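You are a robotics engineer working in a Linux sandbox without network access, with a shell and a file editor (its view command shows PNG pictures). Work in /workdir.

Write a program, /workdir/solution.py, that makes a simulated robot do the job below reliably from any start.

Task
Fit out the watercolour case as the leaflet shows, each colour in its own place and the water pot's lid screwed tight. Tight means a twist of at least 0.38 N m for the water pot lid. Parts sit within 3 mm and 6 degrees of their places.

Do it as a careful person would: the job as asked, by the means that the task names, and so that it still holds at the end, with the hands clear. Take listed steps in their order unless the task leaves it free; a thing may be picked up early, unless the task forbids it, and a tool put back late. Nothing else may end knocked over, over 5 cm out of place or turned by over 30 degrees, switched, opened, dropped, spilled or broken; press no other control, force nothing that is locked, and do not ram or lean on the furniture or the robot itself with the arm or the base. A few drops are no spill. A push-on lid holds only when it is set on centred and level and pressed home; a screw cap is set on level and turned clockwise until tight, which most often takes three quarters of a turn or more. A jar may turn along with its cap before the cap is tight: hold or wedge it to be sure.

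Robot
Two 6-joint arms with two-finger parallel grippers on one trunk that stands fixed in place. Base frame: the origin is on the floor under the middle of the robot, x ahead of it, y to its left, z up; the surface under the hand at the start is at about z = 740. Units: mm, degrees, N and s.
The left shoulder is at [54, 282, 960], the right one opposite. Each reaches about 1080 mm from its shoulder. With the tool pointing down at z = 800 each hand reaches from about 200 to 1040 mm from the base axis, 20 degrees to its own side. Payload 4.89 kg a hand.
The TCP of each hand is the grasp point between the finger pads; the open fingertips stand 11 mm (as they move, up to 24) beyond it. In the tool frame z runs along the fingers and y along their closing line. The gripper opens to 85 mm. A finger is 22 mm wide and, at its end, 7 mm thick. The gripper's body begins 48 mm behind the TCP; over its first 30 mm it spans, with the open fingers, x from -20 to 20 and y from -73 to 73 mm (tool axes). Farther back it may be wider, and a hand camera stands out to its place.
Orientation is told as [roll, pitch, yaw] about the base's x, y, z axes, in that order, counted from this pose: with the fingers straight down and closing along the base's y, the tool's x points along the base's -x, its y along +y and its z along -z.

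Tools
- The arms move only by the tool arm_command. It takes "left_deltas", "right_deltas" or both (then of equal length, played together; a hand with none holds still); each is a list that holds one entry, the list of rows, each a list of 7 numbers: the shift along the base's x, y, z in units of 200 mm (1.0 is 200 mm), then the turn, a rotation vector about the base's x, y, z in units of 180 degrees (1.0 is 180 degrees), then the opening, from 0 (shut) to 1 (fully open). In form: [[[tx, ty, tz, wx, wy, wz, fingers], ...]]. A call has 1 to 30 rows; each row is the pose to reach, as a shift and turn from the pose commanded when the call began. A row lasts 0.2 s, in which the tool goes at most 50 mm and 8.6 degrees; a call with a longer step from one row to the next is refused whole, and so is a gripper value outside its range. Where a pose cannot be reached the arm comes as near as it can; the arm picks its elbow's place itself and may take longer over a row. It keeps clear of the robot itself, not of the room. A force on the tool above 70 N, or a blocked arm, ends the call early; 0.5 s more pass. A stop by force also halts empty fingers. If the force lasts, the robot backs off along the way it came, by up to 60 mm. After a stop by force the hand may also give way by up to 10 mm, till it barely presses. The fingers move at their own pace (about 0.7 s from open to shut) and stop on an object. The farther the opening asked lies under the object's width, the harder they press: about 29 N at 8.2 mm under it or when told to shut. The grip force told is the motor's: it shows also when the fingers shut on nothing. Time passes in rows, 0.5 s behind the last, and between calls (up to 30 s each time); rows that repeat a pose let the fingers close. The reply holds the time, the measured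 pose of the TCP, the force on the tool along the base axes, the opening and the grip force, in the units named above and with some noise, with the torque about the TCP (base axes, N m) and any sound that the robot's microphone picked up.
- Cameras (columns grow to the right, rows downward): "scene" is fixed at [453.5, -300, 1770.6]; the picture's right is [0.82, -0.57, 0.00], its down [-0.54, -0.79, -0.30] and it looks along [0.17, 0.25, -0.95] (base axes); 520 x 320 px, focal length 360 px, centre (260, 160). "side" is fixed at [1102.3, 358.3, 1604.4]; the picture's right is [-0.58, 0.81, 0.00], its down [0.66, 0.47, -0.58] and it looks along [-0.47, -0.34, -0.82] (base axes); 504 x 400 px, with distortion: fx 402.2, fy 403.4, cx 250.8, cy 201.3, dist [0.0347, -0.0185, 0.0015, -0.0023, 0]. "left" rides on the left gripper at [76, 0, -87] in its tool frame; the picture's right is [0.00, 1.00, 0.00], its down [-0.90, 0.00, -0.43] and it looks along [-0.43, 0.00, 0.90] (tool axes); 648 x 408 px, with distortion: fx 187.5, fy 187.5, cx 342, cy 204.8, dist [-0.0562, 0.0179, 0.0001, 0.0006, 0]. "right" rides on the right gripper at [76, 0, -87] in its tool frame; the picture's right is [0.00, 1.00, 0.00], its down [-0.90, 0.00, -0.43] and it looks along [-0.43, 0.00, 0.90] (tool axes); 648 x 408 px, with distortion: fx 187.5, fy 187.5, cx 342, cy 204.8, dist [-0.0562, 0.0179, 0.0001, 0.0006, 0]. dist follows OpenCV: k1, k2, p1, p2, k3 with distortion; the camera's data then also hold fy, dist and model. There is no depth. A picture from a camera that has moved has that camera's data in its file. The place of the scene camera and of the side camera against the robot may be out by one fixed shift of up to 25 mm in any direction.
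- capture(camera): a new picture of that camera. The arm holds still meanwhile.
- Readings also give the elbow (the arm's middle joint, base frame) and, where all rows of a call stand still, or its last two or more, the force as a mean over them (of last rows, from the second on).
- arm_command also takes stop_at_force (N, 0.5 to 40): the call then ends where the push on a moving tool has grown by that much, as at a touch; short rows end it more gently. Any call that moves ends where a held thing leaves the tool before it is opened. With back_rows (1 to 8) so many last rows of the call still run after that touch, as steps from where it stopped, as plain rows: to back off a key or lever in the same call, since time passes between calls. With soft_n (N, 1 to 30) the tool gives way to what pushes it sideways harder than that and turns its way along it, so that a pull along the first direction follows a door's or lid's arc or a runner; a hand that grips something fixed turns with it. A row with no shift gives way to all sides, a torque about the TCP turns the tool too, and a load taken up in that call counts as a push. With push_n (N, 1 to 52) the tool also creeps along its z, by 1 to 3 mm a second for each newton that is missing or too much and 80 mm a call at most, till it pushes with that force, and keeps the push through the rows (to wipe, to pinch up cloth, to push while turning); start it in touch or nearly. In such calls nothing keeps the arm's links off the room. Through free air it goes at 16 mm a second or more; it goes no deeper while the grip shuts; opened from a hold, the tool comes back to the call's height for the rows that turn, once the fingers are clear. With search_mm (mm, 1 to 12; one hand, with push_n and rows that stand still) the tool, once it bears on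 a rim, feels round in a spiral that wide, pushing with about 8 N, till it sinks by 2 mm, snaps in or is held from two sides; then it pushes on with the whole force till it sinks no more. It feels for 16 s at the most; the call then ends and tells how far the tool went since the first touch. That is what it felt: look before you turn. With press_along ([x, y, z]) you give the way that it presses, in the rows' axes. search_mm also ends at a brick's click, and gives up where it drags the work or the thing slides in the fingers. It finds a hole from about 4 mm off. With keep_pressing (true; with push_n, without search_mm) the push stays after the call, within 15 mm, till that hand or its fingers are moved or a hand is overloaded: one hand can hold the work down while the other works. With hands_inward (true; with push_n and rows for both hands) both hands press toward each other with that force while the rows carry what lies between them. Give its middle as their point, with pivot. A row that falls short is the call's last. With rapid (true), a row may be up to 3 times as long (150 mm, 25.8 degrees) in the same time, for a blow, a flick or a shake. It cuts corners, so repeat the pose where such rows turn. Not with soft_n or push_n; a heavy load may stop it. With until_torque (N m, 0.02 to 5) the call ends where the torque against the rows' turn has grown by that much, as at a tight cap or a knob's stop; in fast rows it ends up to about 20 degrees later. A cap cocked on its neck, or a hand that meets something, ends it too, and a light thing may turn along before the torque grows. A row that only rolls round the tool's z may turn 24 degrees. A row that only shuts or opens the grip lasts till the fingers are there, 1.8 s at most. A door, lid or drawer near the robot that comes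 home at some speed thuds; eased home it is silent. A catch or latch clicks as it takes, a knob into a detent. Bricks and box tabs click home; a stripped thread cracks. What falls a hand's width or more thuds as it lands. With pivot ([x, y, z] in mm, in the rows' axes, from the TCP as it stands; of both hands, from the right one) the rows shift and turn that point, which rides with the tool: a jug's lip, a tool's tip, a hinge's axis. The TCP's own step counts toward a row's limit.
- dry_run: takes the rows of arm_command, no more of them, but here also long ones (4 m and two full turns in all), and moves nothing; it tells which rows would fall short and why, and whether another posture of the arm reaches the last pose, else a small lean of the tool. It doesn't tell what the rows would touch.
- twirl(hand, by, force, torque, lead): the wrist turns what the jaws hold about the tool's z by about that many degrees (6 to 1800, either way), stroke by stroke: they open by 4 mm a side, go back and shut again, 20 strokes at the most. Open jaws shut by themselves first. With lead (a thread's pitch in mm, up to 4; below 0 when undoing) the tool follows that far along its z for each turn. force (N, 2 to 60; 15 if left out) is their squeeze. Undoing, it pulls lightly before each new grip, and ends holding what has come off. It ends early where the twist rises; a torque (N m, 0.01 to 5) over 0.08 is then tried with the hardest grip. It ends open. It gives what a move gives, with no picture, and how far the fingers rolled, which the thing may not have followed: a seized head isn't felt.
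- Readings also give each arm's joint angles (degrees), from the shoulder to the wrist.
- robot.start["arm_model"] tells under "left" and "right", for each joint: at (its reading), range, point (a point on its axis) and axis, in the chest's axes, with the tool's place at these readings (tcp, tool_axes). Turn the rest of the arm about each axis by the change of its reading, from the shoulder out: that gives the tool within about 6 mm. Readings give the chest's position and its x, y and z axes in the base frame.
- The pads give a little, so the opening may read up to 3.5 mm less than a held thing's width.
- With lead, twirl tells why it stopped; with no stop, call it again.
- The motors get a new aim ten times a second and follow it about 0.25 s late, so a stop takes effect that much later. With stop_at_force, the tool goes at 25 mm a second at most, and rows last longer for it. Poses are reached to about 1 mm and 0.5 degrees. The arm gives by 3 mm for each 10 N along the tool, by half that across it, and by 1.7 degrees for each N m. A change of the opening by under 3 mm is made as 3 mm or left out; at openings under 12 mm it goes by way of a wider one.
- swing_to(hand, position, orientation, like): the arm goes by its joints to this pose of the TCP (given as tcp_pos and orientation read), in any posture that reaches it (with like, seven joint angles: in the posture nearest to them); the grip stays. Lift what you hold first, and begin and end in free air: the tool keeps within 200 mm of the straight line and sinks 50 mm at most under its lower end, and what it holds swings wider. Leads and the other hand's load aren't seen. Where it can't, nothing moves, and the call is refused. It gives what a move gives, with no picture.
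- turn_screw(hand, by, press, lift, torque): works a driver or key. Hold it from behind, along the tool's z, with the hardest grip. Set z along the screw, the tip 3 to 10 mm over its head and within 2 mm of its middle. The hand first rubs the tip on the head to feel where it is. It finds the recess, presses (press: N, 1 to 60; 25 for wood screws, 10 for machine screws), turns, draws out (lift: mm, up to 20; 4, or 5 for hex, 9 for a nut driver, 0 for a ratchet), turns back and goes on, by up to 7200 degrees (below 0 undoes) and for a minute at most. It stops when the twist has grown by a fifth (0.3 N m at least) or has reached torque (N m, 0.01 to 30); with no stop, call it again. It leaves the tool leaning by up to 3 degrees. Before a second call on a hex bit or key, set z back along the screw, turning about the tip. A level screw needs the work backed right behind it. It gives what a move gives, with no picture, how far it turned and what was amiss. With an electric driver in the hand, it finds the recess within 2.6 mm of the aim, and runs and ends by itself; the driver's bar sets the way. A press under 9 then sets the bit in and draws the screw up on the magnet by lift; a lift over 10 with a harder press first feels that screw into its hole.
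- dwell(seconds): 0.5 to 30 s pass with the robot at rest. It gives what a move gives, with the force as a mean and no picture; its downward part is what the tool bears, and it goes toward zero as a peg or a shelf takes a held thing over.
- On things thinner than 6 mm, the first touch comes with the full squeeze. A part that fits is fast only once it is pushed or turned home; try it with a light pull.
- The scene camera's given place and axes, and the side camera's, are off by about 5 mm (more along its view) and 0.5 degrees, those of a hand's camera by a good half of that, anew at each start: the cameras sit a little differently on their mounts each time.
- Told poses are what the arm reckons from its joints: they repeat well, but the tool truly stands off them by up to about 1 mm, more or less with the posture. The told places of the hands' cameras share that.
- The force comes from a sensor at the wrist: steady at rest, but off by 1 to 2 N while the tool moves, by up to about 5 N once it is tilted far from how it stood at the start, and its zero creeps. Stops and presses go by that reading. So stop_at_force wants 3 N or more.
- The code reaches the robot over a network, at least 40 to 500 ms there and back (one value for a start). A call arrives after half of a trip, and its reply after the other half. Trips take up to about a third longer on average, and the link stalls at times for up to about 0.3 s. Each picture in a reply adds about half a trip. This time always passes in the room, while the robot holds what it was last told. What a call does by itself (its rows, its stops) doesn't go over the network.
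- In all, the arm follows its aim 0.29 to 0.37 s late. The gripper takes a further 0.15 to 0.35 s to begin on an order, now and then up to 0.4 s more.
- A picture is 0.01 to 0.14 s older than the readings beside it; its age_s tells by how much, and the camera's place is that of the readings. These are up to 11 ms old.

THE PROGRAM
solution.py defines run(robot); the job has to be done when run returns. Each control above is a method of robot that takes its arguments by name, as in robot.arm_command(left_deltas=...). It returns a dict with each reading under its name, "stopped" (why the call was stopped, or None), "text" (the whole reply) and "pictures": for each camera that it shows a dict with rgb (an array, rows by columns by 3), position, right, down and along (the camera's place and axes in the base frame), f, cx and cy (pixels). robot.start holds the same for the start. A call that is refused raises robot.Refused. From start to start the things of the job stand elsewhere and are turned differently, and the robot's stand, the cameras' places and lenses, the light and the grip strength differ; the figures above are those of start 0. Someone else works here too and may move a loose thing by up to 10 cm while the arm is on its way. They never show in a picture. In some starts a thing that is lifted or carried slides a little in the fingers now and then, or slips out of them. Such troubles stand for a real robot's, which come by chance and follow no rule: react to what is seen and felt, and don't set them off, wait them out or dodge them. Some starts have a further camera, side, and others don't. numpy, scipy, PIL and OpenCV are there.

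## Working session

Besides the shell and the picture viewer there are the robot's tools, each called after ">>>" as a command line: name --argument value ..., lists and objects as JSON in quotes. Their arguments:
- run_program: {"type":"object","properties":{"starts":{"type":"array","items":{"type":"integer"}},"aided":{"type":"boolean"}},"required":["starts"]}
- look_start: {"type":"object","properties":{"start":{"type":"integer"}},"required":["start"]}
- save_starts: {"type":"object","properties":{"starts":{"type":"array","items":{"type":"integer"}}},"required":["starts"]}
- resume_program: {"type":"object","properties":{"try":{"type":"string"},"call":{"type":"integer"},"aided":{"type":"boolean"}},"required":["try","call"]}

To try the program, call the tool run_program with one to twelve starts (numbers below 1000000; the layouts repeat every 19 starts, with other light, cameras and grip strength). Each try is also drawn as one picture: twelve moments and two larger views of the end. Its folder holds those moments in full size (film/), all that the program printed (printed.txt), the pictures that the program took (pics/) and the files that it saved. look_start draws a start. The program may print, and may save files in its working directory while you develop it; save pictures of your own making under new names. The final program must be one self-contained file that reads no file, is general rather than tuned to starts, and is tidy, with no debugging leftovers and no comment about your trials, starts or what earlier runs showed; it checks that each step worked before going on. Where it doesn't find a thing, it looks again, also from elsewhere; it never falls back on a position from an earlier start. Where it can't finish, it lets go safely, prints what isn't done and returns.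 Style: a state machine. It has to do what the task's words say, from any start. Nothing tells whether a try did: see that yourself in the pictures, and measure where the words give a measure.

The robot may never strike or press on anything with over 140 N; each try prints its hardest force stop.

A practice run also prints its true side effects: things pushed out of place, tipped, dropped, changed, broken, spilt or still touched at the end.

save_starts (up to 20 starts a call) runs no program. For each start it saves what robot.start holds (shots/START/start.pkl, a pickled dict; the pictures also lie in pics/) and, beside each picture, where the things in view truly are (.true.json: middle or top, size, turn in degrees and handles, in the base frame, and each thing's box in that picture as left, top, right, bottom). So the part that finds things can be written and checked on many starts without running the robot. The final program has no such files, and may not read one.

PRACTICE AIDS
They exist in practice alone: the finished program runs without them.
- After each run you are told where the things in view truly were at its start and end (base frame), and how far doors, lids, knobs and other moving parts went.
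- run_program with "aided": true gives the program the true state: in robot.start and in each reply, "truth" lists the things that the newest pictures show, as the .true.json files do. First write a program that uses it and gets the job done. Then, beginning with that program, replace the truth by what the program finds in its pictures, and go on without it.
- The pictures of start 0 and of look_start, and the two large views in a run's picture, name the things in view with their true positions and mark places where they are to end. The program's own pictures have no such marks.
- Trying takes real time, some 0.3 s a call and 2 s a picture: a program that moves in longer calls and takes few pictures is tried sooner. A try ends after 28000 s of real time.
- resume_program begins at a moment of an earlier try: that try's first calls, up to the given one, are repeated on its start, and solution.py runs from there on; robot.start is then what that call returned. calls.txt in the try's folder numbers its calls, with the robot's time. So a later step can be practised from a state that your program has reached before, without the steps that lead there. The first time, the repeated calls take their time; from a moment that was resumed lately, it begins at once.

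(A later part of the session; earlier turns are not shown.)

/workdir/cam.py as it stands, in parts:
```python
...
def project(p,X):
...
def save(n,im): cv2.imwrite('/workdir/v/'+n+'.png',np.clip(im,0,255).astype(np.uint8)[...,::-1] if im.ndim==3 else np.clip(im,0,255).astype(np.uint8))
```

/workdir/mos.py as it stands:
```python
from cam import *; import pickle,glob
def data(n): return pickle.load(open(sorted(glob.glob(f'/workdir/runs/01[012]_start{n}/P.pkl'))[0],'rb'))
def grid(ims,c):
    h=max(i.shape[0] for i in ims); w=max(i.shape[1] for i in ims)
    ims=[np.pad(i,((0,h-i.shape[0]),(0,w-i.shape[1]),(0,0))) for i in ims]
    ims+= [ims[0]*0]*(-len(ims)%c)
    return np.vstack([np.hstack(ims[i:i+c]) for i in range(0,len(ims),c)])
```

>>> run_program --starts '[19,21,23,24,25,26,27,28,29,32,33,36]' --aided true

```text
start 19: the program ran to its end; ended at 95 s after 65 calls; force stops 0; side effects: none; picture: runs/011_start19/film.png
truly, at the start (base frame, mm): watercolour case middle [765.0, -60.0, 760.0], turned -90.0 degrees; pan rail middle [630.0, -345.0, 753.0], turned -90.0 degrees; white paint pan middle [837.0, 186.0, 756.0], turned 53.0 degrees; yellow paint pan middle [666.0, 286.0, 756.0], turned 30.0 degrees; orange paint pan middle [789.0, 123.0, 756.0], turned -166.0 degrees; red paint pan middle [675.0, 196.0, 756.0], turned -107.0 degrees; pink paint pan middle [591.0, 305.0, 756.0], turned -35.0 degrees; purple paint pan middle [649.0, 366.0, 756.0], turned -180.0 degrees; pan rail middle [700.0, -345.0, 753.0], turned -90.0 degrees; blue paint pan middle [714.0, 262.0, 756.0], turned 160.0 degrees; teal paint pan middle [570.0, 194.0, 749.0], turned 118.0 degrees; green paint pan middle [583.0, 258.0, 753.0], turned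 105.0 degrees; beige paint pan middle [709.0, 355.0, 756.0], turned -151.0 degrees; brown paint pan middle [806.0, 309.0, 756.0], turned 12.0 degrees; black paint pan middle [820.0, 356.0, 756.0], turned 68.0 degrees; china mixing dish middle [834.0, -445.0, 756.0], turned -73.0 degrees
truly, at the end (base frame, mm): watercolour case middle [765.0, -60.0, 760.0], turned -90.0 degrees; pan rail middle [630.0, -345.0, 753.0], turned -90.0 degrees; white paint pan middle [837.0, 186.0, 756.0], turned 53.0 degrees; yellow paint pan middle [666.0, 286.0, 756.0], turned 30.0 degrees; orange paint pan middle [789.0, 123.0, 756.0], turned -166.0 degrees; red paint pan middle [675.0, 196.0, 756.0], turned -107.0 degrees; pink paint pan middle [591.0, 305.0, 756.0], turned -35.0 degrees; purple paint pan middle [649.0, 366.0, 756.0], turned -180.0 degrees; pan rail middle [700.0, -345.0, 753.0], turned -90.0 degrees; blue paint pan middle [714.0, 262.0, 756.0], turned 160.0 degrees; teal paint pan middle [570.0, 194.0, 749.0], turned 118.0 degrees; green paint pan middle [583.0, 258.0, 753.0], turned 105.0 degrees; beige paint pan middle [709.0, 355.0, 756.0], turned -151.0 degrees; brown paint pan middle [806.0, 309.0, 756.0], turned 12.0 degrees; black paint pan middle [820.0, 356.0, 756.0], turned 68.0 degrees; china mixing dish middle [834.0, -445.0, 756.0], turned -73.0 degrees

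start 21: the program ran to its end; ended at 100 s after 70 calls; force stops 0; side effects: none; picture: runs/011_start21/film.png
truly, at the start (base frame, mm): watercolour case middle [715.0, -10.0, 760.0], turned -90.0 degrees; pan rail middle [587.0, -360.0, 753.0], turned -83.0 degrees; white paint pan middle [543.0, 397.0, 756.0], turned -116.0 degrees; yellow paint pan middle [718.0, 177.0, 756.0], turned 119.0 degrees; orange paint pan middle [690.0, 415.0, 756.0], turned 35.0 degrees; red paint pan middle [522.0, 268.0, 751.0], turned -147.0 degrees; pink paint pan middle [608.0, 322.0, 756.0], turned -84.0 degrees; purple paint pan middle [762.0, 291.0, 756.0], turned -97.0 degrees; pan rail middle [650.0, -295.0, 753.0], turned -90.0 degrees; blue paint pan middle [579.0, 126.0, 756.0], turned 159.0 degrees; teal paint pan middle [640.0, 205.0, 756.0], turned 130.0 degrees; green paint pan middle [639.0, 429.0, 752.0], turned -177.0 degrees; beige paint pan middle [795.0, 398.0, 756.0], turned -90.0 degrees; brown paint pan middle [726.0, 243.0, 756.0], turned 101.0 degrees; black paint pan middle [794.0, 185.0, 756.0], turned 69.0 degrees; china mixing dish middle [785.0, -433.0, 756.0], turned 174.0 degrees
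truly, at the end (base frame, mm): watercolour case middle [715.0, -10.0, 760.0], turned -90.0 degrees; pan rail middle [587.0, -360.0, 753.0], turned -83.0 degrees; white paint pan middle [543.0, 397.0, 756.0], turned -116.0 degrees; yellow paint pan middle [718.0, 177.0, 756.0], turned 119.0 degrees; orange paint pan middle [690.0, 415.0, 756.0], turned 35.0 degrees; red paint pan middle [522.0, 268.0, 751.0], turned -147.0 degrees; pink paint pan middle [608.0, 322.0, 756.0], turned -84.0 degrees; purple paint pan middle [762.0, 291.0, 756.0], turned -97.0 degrees; pan rail middle [650.0, -295.0, 753.0], turned -90.0 degrees; blue paint pan middle [579.0, 126.0, 756.0], turned 159.0 degrees; teal paint pan middle [640.0, 205.0, 756.0], turned 130.0 degrees; green paint pan middle [639.0, 429.0, 752.0], turned -177.0 degrees; beige paint pan middle [795.0, 398.0, 756.0], turned -90.0 degrees; brown paint pan middle [726.0, 243.0, 756.0], turned 101.0 degrees; black paint pan middle [794.0, 185.0, 756.0], turned 69.0 degrees; china mixing dish middle [785.0, -433.0, 756.0], turned 174.0 degrees

start 23: the program ran to its end; ended at 125 s after 70 calls; force stops 0; side effects: none; picture: runs/011_start23/film.png
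truly, at the start (base frame, mm): watercolour case middle [815.0, -10.0, 760.0], turned -90.0 degrees; pan rail middle [669.0, -364.0, 753.0], turned -111.0 degrees; white paint pan middle [720.0, 412.0, 756.0], turned -85.0 degrees; yellow paint pan middle [873.0, 264.0, 756.0], turned 173.0 degrees; orange paint pan middle [799.0, 218.0, 756.0], turned 79.0 degrees; red paint pan middle [620.0, 106.0, 749.0], turned -19.0 degrees; pink paint pan middle [703.0, 475.0, 747.0], turned -4.0 degrees; purple paint pan middle [727.0, 239.0, 756.0], turned -117.0 degrees; pan rail middle [750.0, -295.0, 753.0], turned -90.0 degrees; blue paint pan middle [668.0, 174.0, 756.0], turned -102.0 degrees; teal paint pan middle [724.0, 333.0, 756.0], turned 140.0 degrees; green paint pan middle [822.0, 445.0, 747.0], turned 78.0 degrees; beige paint pan middle [759.0, 455.0, 747.0], turned 67.0 degrees; brown paint pan middle [649.0, 237.0, 756.0], turned -16.0 degrees; black paint pan middle [685.0, 299.0, 756.0], turned -2.0 degrees; china mixing dish middle [891.0, -422.0, 756.0], turned 9.0 degrees
truly, at the end (base frame, mm): watercolour case middle [815.0, -10.0, 760.0], turned -90.0 degrees; pan rail middle [669.0, -364.0, 753.0], turned -111.0 degrees; white paint pan middle [720.0, 412.0, 756.0], turned -85.0 degrees; yellow paint pan middle [873.0, 264.0, 756.0], turned 173.0 degrees; orange paint pan middle [799.0, 218.0, 756.0], turned 79.0 degrees; red paint pan middle [620.0, 106.0, 749.0], turned -19.0 degrees; pink paint pan middle [703.0, 475.0, 747.0], turned -4.0 degrees; purple paint pan middle [727.0, 239.0, 756.0], turned -117.0 degrees; pan rail middle [750.0, -295.0, 753.0], turned -90.0 degrees; blue paint pan middle [668.0, 174.0, 756.0], turned -102.0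 degrees; teal paint pan middle [724.0, 333.0, 756.0], turned 140.0 degrees; green paint pan middle [822.0, 445.0, 747.0], turned 78.0 degrees; beige paint pan middle [759.0, 455.0, 747.0], turned 67.0 degrees; brown paint pan middle [649.0, 237.0, 756.0], turned -16.0 degrees; black paint pan middle [685.0, 299.0, 756.0], turned -2.0 degrees; china mixing dish middle [891.0, -422.0, 756.0], turned 9.0 degrees

start 24: the program ran to its end; ended at 95 s after 65 calls; force stops 0; side effects: none; picture: runs/011_start24/film.png
truly, at the start (base frame, mm): watercolour case middle [715.0, -10.0, 760.0], turned -90.0 degrees; pan rail middle [580.0, -295.0, 753.0], turned -90.0 degrees; white paint pan middle [521.0, 423.0, 749.0], turned 50.0 degrees; yellow paint pan middle [803.0, 366.0, 756.0], turned -88.0 degrees; orange paint pan middle [732.0, 408.0, 756.0], turned 140.0 degrees; red paint pan middle [770.0, 252.0, 756.0], turned -141.0 degrees; pink paint pan middle [593.0, 351.0, 756.0], turned -55.0 degrees; purple paint pan middle [702.0, 329.0, 756.0], turned -47.0 degrees; pan rail middle [650.0, -295.0, 753.0], turned -90.0 degrees; blue paint pan middle [696.0, 266.0, 756.0], turned 67.0 degrees; teal paint pan middle [531.0, 94.0, 752.0], turned -112.0 degrees; green paint pan middle [532.0, 312.0, 753.0], turned 43.0 degrees; beige paint pan middle [740.0, 497.0, 747.0], turned 74.0 degrees; brown paint pan middle [571.0, 475.0, 747.0], turned 94.0 degrees; black paint pan middle [626.0, 444.0, 749.0], turned -133.0 degrees; china mixing dish middle [669.0, -434.0, 756.0], turned 24.0 degrees
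truly, at the end (base frame, mm): watercolour case middle [715.0, -10.0, 760.0], turned -90.0 degrees; pan rail middle [580.0, -295.0, 753.0], turned -90.0 degrees; white paint pan middle [521.0, 423.0, 749.0], turned 50.0 degrees; yellow paint pan middle [803.0, 366.0, 756.0], turned -88.0 degrees; orange paint pan middle [732.0, 408.0, 756.0], turned 140.0 degrees; red paint pan middle [770.0, 252.0, 756.0], turned -141.0 degrees; pink paint pan middle [593.0, 351.0, 756.0], turned -55.0 degrees; purple paint pan middle [702.0, 329.0, 756.0], turned -47.0 degrees; pan rail middle [650.0, -295.0, 753.0], turned -90.0 degrees; blue paint pan middle [696.0, 266.0, 756.0], turned 67.0 degrees; teal paint pan middle [531.0, 94.0, 752.0], turned -112.0 degrees; green paint pan middle [532.0, 312.0, 753.0], turned 43.0 degrees; beige paint pan middle [740.0, 497.0, 747.0], turned 74.0 degrees; brown paint pan middle [571.0, 475.0, 747.0], turned 94.0 degrees; black paint pan middle [626.0, 444.0, 749.0], turned -133.0 degrees; china mixing dish middle [669.0, -434.0, 756.0], turned 24.0 degrees

start 25: the program ran to its end; ended at 114 s after 65 calls; force stops 0; side effects: none; picture: runs/011_start25/film.png
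truly, at the start (base frame, mm): watercolour case middle [815.0, 40.0, 760.0], turned -90.0 degrees; pan rail middle [680.0, -245.0, 753.0], turned -90.0 degrees; white paint pan middle [827.0, 382.0, 756.0], turned 87.0 degrees; yellow paint pan middle [739.0, 523.0, 747.0], turned -63.0 degrees; orange paint pan middle [881.0, 486.0, 749.0], turned -15.0 degrees; red paint pan middle [632.0, 156.0, 753.0], turned -67.0 degrees; pink paint pan middle [641.0, 460.0, 756.0], turned 59.0 degrees; purple paint pan middle [629.0, 329.0, 752.0], turned 38.0 degrees; pan rail middle [760.0, -350.0, 753.0], turned 69.0 degrees; blue paint pan middle [692.0, 176.0, 756.0], turned -149.0 degrees; teal paint pan middle [816.0, 442.0, 756.0], turned 136.0 degrees; green paint pan middle [903.0, 361.0, 756.0], turned -177.0 degrees; beige paint pan middle [715.0, 339.0, 756.0], turned 79.0 degrees; brown paint pan middle [814.0, 283.0, 756.0], turned -79.0 degrees; black paint pan middle [877.0, 427.0, 756.0], turned 136.0 degrees; china mixing dish middle [861.0, -372.0, 756.0], turned -63.0 degrees
truly, at the end (base frame, mm): watercolour case middle [815.0, 40.0, 760.0], turned -90.0 degrees; pan rail middle [680.0, -245.0, 753.0], turned -90.0 degrees; white paint pan middle [827.0, 382.0, 756.0], turned 87.0 degrees; yellow paint pan middle [739.0, 523.0, 747.0], turned -63.0 degrees; orange paint pan middle [881.0, 486.0, 749.0], turned -15.0 degrees; red paint pan middle [632.0, 156.0, 753.0], turned -67.0 degrees; pink paint pan middle [641.0, 460.0, 756.0], turned 59.0 degrees; purple paint pan middle [629.0, 329.0, 752.0], turned 38.0 degrees; pan rail middle [760.0, -350.0, 753.0], turned 69.0 degrees; blue paint pan middle [692.0, 176.0, 756.0], turned -149.0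 degrees; teal paint pan middle [816.0, 442.0, 756.0], turned 136.0 degrees; green paint pan middle [903.0, 361.0, 756.0], turned -177.0 degrees; beige paint pan middle [715.0, 339.0, 756.0], turned 79.0 degrees; brown paint pan middle [814.0, 283.0, 756.0], turned -79.0 degrees; black paint pan middle [877.0, 427.0, 756.0], turned 136.0 degrees; china mixing dish middle [861.0, -372.0, 756.0], turned -63.0 degrees

start 26: the program ran to its end; ended at 100 s after 65 calls; force stops 0; side effects: none; picture: runs/011_start26/film.png
truly, at the start (base frame, mm): watercolour case middle [665.0, -10.0, 760.0], turned -90.0 degrees; pan rail middle [530.0, -295.0, 753.0], turned -90.0 degrees; white paint pan middle [769.0, 186.0, 756.0], turned -101.0 degrees; yellow paint pan middle [561.0, 343.0, 756.0], turned 6.0 degrees; orange paint pan middle [663.0, 409.0, 756.0], turned 30.0 degrees; red paint pan middle [561.0, 229.0, 756.0], turned 69.0 degrees; pink paint pan middle [500.0, 329.0, 756.0], turned -80.0 degrees; purple paint pan middle [616.0, 425.0, 754.0], turned -129.0 degrees; pan rail middle [600.0, -295.0, 753.0], turned -90.0 degrees; blue paint pan middle [630.0, 274.0, 756.0], turned -84.0 degrees; teal paint pan middle [485.0, 285.0, 754.0], turned -120.0 degrees; green paint pan middle [553.0, 439.0, 747.0], turned -176.0 degrees; beige paint pan middle [728.0, 411.0, 756.0], turned -81.0 degrees; brown paint pan middle [672.0, 462.0, 747.0], turned 157.0 degrees; black paint pan middle [722.0, 318.0, 756.0], turned -87.0 degrees; china mixing dish middle [673.0, -409.0, 756.0], turned -30.0 degrees
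truly, at the end (base frame, mm): watercolour case middle [665.0, -10.0, 760.0], turned -90.0 degrees; pan rail middle [530.0, -295.0, 753.0], turned -90.0 degrees; white paint pan middle [769.0, 186.0, 756.0], turned -101.0 degrees; yellow paint pan middle [561.0, 343.0, 756.0], turned 6.0 degrees; orange paint pan middle [663.0, 409.0, 756.0], turned 30.0 degrees; red paint pan middle [561.0, 229.0, 756.0], turned 69.0 degrees; pink paint pan middle [500.0, 329.0, 756.0], turned -80.0 degrees; purple paint pan middle [616.0, 425.0, 754.0], turned -129.0 degrees; pan rail middle [600.0, -295.0, 753.0], turned -90.0 degrees; blue paint pan middle [630.0, 274.0, 756.0], turned -84.0 degrees; teal paint pan middle [485.0, 285.0, 754.0], turned -120.0 degrees; green paint pan middle [553.0, 439.0, 747.0], turned -176.0 degrees; beige paint pan middle [728.0, 411.0, 756.0], turned -81.0 degrees; brown paint pan middle [672.0, 462.0, 747.0], turned 157.0 degrees; black paint pan middle [722.0, 318.0, 756.0], turned -87.0 degrees; china mixing dish middle [673.0, -409.0, 756.0], turned -30.0 degrees

start 27: the program ran to its end; ended at 100 s after 70 calls; force stops 0; side effects: none; picture: runs/011_start27/film.png
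truly, at the start (base frame, mm): watercolour case middle [815.0, 40.0, 760.0], turned -90.0 degrees; pan rail middle [689.0, -296.0, 753.0], turned -96.0 degrees; white paint pan middle [645.0, 433.0, 756.0], turned 141.0 degrees; yellow paint pan middle [679.0, 158.0, 756.0], turned -103.0 degrees; orange paint pan middle [897.0, 227.0, 756.0], turned 104.0 degrees; red paint pan middle [728.0, 279.0, 756.0], turned -137.0 degrees; pink paint pan middle [753.0, 348.0, 756.0], turned -176.0 degrees; purple paint pan middle [866.0, 372.0, 756.0], turned -109.0 degrees; pan rail middle [750.0, -245.0, 753.0], turned -90.0 degrees; blue paint pan middle [799.0, 329.0, 756.0], turned 176.0 degrees; teal paint pan middle [837.0, 476.0, 754.0], turned -45.0 degrees; green paint pan middle [647.0, 271.0, 756.0], turned 167.0 degrees; beige paint pan middle [643.0, 488.0, 747.0], turned 81.0 degrees; brown paint pan middle [628.0, 319.0, 747.0], turned 0.0 degrees; black paint pan middle [890.0, 433.0, 756.0], turned -13.0 degrees; china mixing dish middle [831.0, -351.0, 756.0], turned 100.0 degrees
truly, at the end (base frame, mm): watercolour case middle [815.0, 40.0, 760.0], turned -90.0 degrees; pan rail middle [689.0, -296.0, 753.0], turned -96.0 degrees; white paint pan middle [645.0, 433.0, 756.0], turned 141.0 degrees; yellow paint pan middle [679.0, 158.0, 756.0], turned -103.0 degrees; orange paint pan middle [897.0, 227.0, 756.0], turned 104.0 degrees; red paint pan middle [728.0, 279.0, 756.0], turned -137.0 degrees; pink paint pan middle [753.0, 348.0, 756.0], turned -176.0 degrees; purple paint pan middle [866.0, 372.0, 756.0], turned -109.0 degrees; pan rail middle [750.0, -245.0, 753.0], turned -90.0 degrees; blue paint pan middle [799.0, 329.0, 756.0], turned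 176.0 degrees; teal paint pan middle [837.0, 476.0, 754.0], turned -45.0 degrees; green paint pan middle [647.0, 271.0, 756.0], turned 167.0 degrees; beige paint pan middle [643.0, 488.0, 747.0], turned 81.0 degrees; brown paint pan middle [628.0, 319.0, 747.0], turned 0.0 degrees; black paint pan middle [890.0, 433.0, 756.0], turned -13.0 degrees; china mixing dish middle [831.0, -351.0, 756.0], turned 100.0 degrees

start 28: the program ran to its end; ended at 99 s after 65 calls; force stops 0; side effects: none; picture: runs/011_start28/film.png
truly, at the start (base frame, mm): watercolour case middle [715.0, -160.0, 760.0], turned -90.0 degrees; pan rail middle [580.0, -445.0, 753.0], turned -90.0 degrees; white paint pan middle [772.0, 132.0, 756.0], turned 115.0 degrees; yellow paint pan middle [625.0, 41.0, 756.0], turned 71.0 degrees; orange paint pan middle [738.0, 343.0, 747.0], turned 170.0 degrees; red paint pan middle [571.0, 54.0, 756.0], turned 5.0 degrees; pink paint pan middle [523.0, 137.0, 749.0], turned 36.0 degrees; purple paint pan middle [734.0, 63.0, 756.0], turned 133.0 degrees; pan rail middle [650.0, -445.0, 753.0], turned -90.0 degrees; blue paint pan middle [564.0, -20.0, 756.0], turned -173.0 degrees; teal paint pan middle [739.0, 209.0, 756.0], turned 30.0 degrees; green paint pan middle [595.0, 157.0, 756.0], turned -168.0 degrees; beige paint pan middle [701.0, 156.0, 756.0], turned -125.0 degrees; brown paint pan middle [559.0, 264.0, 756.0], turned -137.0 degrees; black paint pan middle [519.0, 203.0, 749.0], turned -94.0 degrees; china mixing dish middle [782.0, -423.0, 756.0], turned 121.0 degrees
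truly, at the end (base frame, mm): watercolour case middle [715.0, -160.0, 760.0], turned -90.0 degrees; pan rail middle [580.0, -445.0, 753.0], turned -90.0 degrees; white paint pan middle [772.0, 132.0, 756.0], turned 115.0 degrees; yellow paint pan middle [625.0, 41.0, 756.0], turned 71.0 degrees; orange paint pan middle [738.0, 343.0, 747.0], turned 170.0 degrees; red paint pan middle [571.0, 54.0, 756.0], turned 5.0 degrees; pink paint pan middle [523.0, 137.0, 749.0], turned 36.0 degrees; purple paint pan middle [734.0, 63.0, 756.0], turned 133.0 degrees; pan rail middle [650.0, -445.0, 753.0], turned -90.0 degrees; blue paint pan middle [564.0, -20.0, 756.0], turned -173.0 degrees; teal paint pan middle [739.0, 209.0, 756.0], turned 30.0 degrees; green paint pan middle [595.0, 157.0, 756.0], turned -168.0 degrees; beige paint pan middle [701.0, 156.0, 756.0], turned -125.0 degrees; brown paint pan middle [559.0, 264.0, 756.0], turned -137.0 degrees; black paint pan middle [519.0, 203.0, 749.0], turned -94.0 degrees; china mixing dish middle [782.0, -423.0, 756.0], turned 121.0 degrees

start 29: the program ran to its end; ended at 105 s after 70 calls; force stops 0; side effects: none; picture: runs/011_start29/film.png
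truly, at the start (base frame, mm): watercolour case middle [665.0, 40.0, 760.0], turned -90.0 degrees; pan rail middle [499.0, -294.0, 753.0], turned -101.0 degrees; white paint pan middle [563.0, 464.0, 756.0], turned 34.0 degrees; yellow paint pan middle [651.0, 393.0, 756.0], turned 106.0 degrees; orange paint pan middle [591.0, 516.0, 747.0], turned -18.0 degrees; red paint pan middle [642.0, 344.0, 756.0], turned 117.0 degrees; pink paint pan middle [493.0, 386.0, 756.0], turned 163.0 degrees; purple paint pan middle [745.0, 545.0, 747.0], turned -87.0 degrees; pan rail middle [606.0, -349.0, 753.0], turned 75.0 degrees; blue paint pan middle [514.0, 437.0, 756.0], turned -167.0 degrees; teal paint pan middle [690.0, 515.0, 747.0], turned -84.0 degrees; green paint pan middle [579.0, 340.0, 756.0], turned -12.0 degrees; beige paint pan middle [601.0, 273.0, 756.0], turned -161.0 degrees; brown paint pan middle [724.0, 462.0, 756.0], turned 33.0 degrees; black paint pan middle [513.0, 197.0, 756.0], turned -79.0 degrees; china mixing dish middle [728.0, -377.0, 756.0], turned -120.0 degrees
truly, at the end (base frame, mm): watercolour case middle [665.0, 40.0, 760.0], turned -90.0 degrees; pan rail middle [499.0, -294.0, 753.0], turned -101.0 degrees; white paint pan middle [563.0, 464.0, 756.0], turned 34.0 degrees; yellow paint pan middle [651.0, 393.0, 756.0], turned 106.0 degrees; orange paint pan middle [591.0, 516.0, 747.0], turned -18.0 degrees; red paint pan middle [642.0, 344.0, 756.0], turned 117.0 degrees; pink paint pan middle [493.0, 386.0, 756.0], turned 163.0 degrees; purple paint pan middle [745.0, 545.0, 747.0], turned -87.0 degrees; pan rail middle [606.0, -349.0, 753.0], turned 75.0 degrees; blue paint pan middle [514.0, 437.0, 756.0], turned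 -167.0 degrees; teal paint pan middle [690.0, 515.0, 747.0], turned -84.0 degrees; green paint pan middle [579.0, 340.0, 756.0], turned -12.0 degrees; beige paint pan middle [601.0, 273.0, 756.0], turned -161.0 degrees; brown paint pan middle [724.0, 462.0, 756.0], turned 33.0 degrees; black paint pan middle [513.0, 197.0, 756.0], turned -79.0 degrees; china mixing dish middle [728.0, -377.0, 756.0], turned -120.0 degrees

start 32: the program ran to its end; ended at 93 s after 65 calls; force stops 0; side effects: none; picture: runs/011_start32/film.png
truly, at the start (base frame, mm): watercolour case middle [815.0, -160.0, 760.0], turned -90.0 degrees; pan rail middle [715.0, -581.0, 753.0], turned 13.0 degrees; white paint pan middle [850.0, 315.0, 747.0], turned 133.0 degrees; yellow paint pan middle [651.0, -22.0, 756.0], turned 168.0 degrees; orange paint pan middle [765.0, 180.0, 756.0], turned -74.0 degrees; red paint pan middle [823.0, 24.0, 756.0], turned 171.0 degrees; pink paint pan middle [666.0, 47.0, 756.0], turned -76.0 degrees; purple paint pan middle [669.0, 261.0, 756.0], turned -22.0 degrees; pan rail middle [706.0, -447.0, 753.0], turned 82.0 degrees; blue paint pan middle [799.0, 290.0, 747.0], turned 107.0 degrees; teal paint pan middle [731.0, 33.0, 756.0], turned 51.0 degrees; green paint pan middle [842.0, 161.0, 756.0], turned 15.0 degrees; beige paint pan middle [890.0, 21.0, 756.0], turned -111.0 degrees; brown paint pan middle [825.0, 103.0, 756.0], turned -52.0 degrees; black paint pan middle [895.0, 148.0, 756.0], turned 126.0 degrees; china mixing dish middle [874.0, -517.0, 756.0], turned -177.0 degrees
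truly, at the end (base frame, mm): watercolour case middle [815.0, -160.0, 760.0], turned -90.0 degrees; pan rail middle [715.0, -581.0, 753.0], turned 13.0 degrees; white paint pan middle [850.0, 315.0, 747.0], turned 133.0 degrees; yellow paint pan middle [651.0, -22.0, 756.0], turned 168.0 degrees; orange paint pan middle [765.0, 180.0, 756.0], turned -74.0 degrees; red paint pan middle [823.0, 24.0, 756.0], turned 171.0 degrees; pink paint pan middle [666.0, 47.0, 756.0], turned -76.0 degrees; purple paint pan middle [669.0, 261.0, 756.0], turned -22.0 degrees; pan rail middle [706.0, -447.0, 753.0], turned 82.0 degrees; blue paint pan middle [799.0, 290.0, 747.0], turned 107.0 degrees; teal paint pan middle [731.0, 33.0, 756.0], turned 51.0 degrees; green paint pan middle [842.0, 161.0, 756.0], turned 15.0 degrees; beige paint pan middle [890.0, 21.0, 756.0], turned -111.0 degrees; brown paint pan middle [825.0, 103.0, 756.0], turned -52.0 degrees; black paint pan middle [895.0, 148.0, 756.0], turned 126.0 degrees; china mixing dish middle [874.0, -517.0, 756.0], turned -177.0 degrees

start 33: the program ran to its end; ended at 106 s after 75 calls; force stops 0; side effects: none; picture: runs/011_start33/film.png
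truly, at the start (base frame, mm): watercolour case middle [815.0, -10.0, 760.0], turned -90.0 degrees; pan rail middle [679.0, -354.0, 753.0], turned -94.0 degrees; white paint pan middle [723.0, 201.0, 756.0], turned -77.0 degrees; yellow paint pan middle [687.0, 313.0, 756.0], turned -147.0 degrees; orange paint pan middle [787.0, 384.0, 756.0], turned 100.0 degrees; red paint pan middle [613.0, 339.0, 747.0], turned 11.0 degrees; pink paint pan middle [767.0, 496.0, 747.0], turned 124.0 degrees; purple paint pan middle [865.0, 377.0, 756.0], turned 42.0 degrees; pan rail middle [750.0, -295.0, 753.0], turned -90.0 degrees; blue paint pan middle [810.0, 237.0, 756.0], turned 21.0 degrees; teal paint pan middle [818.0, 440.0, 747.0], turned 147.0 degrees; green paint pan middle [676.0, 142.0, 756.0], turned 139.0 degrees; beige paint pan middle [819.0, 291.0, 756.0], turned 118.0 degrees; brown paint pan middle [724.0, 410.0, 756.0], turned -147.0 degrees; black paint pan middle [626.0, 240.0, 751.0], turned 102.0 degrees; china mixing dish middle [894.0, -399.0, 756.0], turned -1.0 degrees
truly, at the end (base frame, mm): watercolour case middle [815.0, -10.0, 760.0], turned -90.0 degrees; pan rail middle [679.0, -354.0, 753.0], turned -94.0 degrees; white paint pan middle [723.0, 201.0, 756.0], turned -77.0 degrees; yellow paint pan middle [687.0, 313.0, 756.0], turned -147.0 degrees; orange paint pan middle [787.0, 384.0, 756.0], turned 100.0 degrees; red paint pan middle [613.0, 339.0, 747.0], turned 11.0 degrees; pink paint pan middle [767.0, 496.0, 747.0], turned 124.0 degrees; purple paint pan middle [865.0, 377.0, 756.0], turned 42.0 degrees; pan rail middle [750.0, -295.0, 753.0], turned -90.0 degrees; blue paint pan middle [810.0, 237.0, 756.0], turned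 21.0 degrees; teal paint pan middle [818.0, 440.0, 747.0], turned 147.0 degrees; green paint pan middle [676.0, 142.0, 756.0], turned 139.0 degrees; beige paint pan middle [819.0, 291.0, 756.0], turned 118.0 degrees; brown paint pan middle [724.0, 410.0, 756.0], turned -147.0 degrees; black paint pan middle [626.0, 240.0, 751.0], turned 102.0 degrees; china mixing dish middle [894.0, -399.0, 756.0], turned -1.0 degrees

start 36: the program ran to its end; ended at 112 s after 70 calls; force stops 0; side effects: none; picture: runs/011_start36/film.png
truly, at the start (base frame, mm): watercolour case middle [715.0, -10.0, 760.0], turned -90.0 degrees; pan rail middle [580.0, -295.0, 753.0], turned -90.0 degrees; white paint pan middle [520.0, 289.0, 747.0], turned 178.0 degrees; yellow paint pan middle [618.0, 405.0, 756.0], turned -127.0 degrees; orange paint pan middle [792.0, 356.0, 756.0], turned -87.0 degrees; red paint pan middle [625.0, 253.0, 756.0], turned -54.0 degrees; pink paint pan middle [672.0, 413.0, 756.0], turned -124.0 degrees; purple paint pan middle [786.0, 408.0, 756.0], turned 98.0 degrees; pan rail middle [650.0, -295.0, 753.0], turned -90.0 degrees; blue paint pan middle [647.0, 484.0, 747.0], turned -46.0 degrees; teal paint pan middle [731.0, 262.0, 756.0], turned -150.0 degrees; green paint pan middle [742.0, 179.0, 756.0], turned -39.0 degrees; beige paint pan middle [742.0, 377.0, 756.0], turned 0.0 degrees; brown paint pan middle [574.0, 261.0, 756.0], turned 113.0 degrees; black paint pan middle [619.0, 319.0, 756.0], turned -15.0 degrees; china mixing dish middle [774.0, -439.0, 756.0], turned -26.0 degrees
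truly, at the end (base frame, mm): watercolour case middle [715.0, -10.0, 760.0], turned -90.0 degrees; pan rail middle [580.0, -295.0, 753.0], turned -90.0 degrees; white paint pan middle [520.0, 289.0, 747.0], turned 178.0 degrees; yellow paint pan middle [618.0, 405.0, 756.0], turned -127.0 degrees; orange paint pan middle [792.0, 356.0, 756.0], turned -87.0 degrees; red paint pan middle [625.0, 253.0, 756.0], turned -54.0 degrees; pink paint pan middle [672.0, 413.0, 756.0], turned -124.0 degrees; purple paint pan middle [786.0, 408.0, 756.0], turned 98.0 degrees; pan rail middle [650.0, -295.0, 753.0], turned -90.0 degrees; blue paint pan middle [647.0, 484.0, 747.0], turned -46.0 degrees; teal paint pan middle [731.0, 262.0, 756.0], turned -150.0 degrees; green paint pan middle [742.0, 179.0, 756.0], turned -39.0 degrees; beige paint pan middle [742.0, 377.0, 756.0], turned 0.0 degrees; brown paint pan middle [574.0, 261.0, 756.0], turned 113.0 degrees; black paint pan middle [619.0, 319.0, 756.0], turned -15.0 degrees; china mixing dish middle [774.0, -439.0, 756.0], turned -26.0 degrees
```

```bash
cd /workdir; cat runs/011*/printed.txt
```

```text
(no output)
```

```bash
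cd /workdir
python -c "
from mos import *
ims=[]
for n in (21,23,27,29,33,36):
  for p in data(n)['P']:
    if p['tag'].startswith('macro'):
        t=[t for t in p['truth'] if t['name']==p['tag'][6:]][0]; u,v=project(p,t['centre']).astype(int)
        im=cv2.resize(p['rgb'][max(0,v-65):v+55,u-80:u+80],None,fx=2.5,fy=2.5,interpolation=cv2.INTER_CUBIC); cv2.putText(im,f\"{n} {t['name'][:5]} {t['tilt']}\",(5,20),0,.7,(0,0,255),2); ims.append(im)
save('b',grid(ims,4))
"
```

```text
(no output)
```

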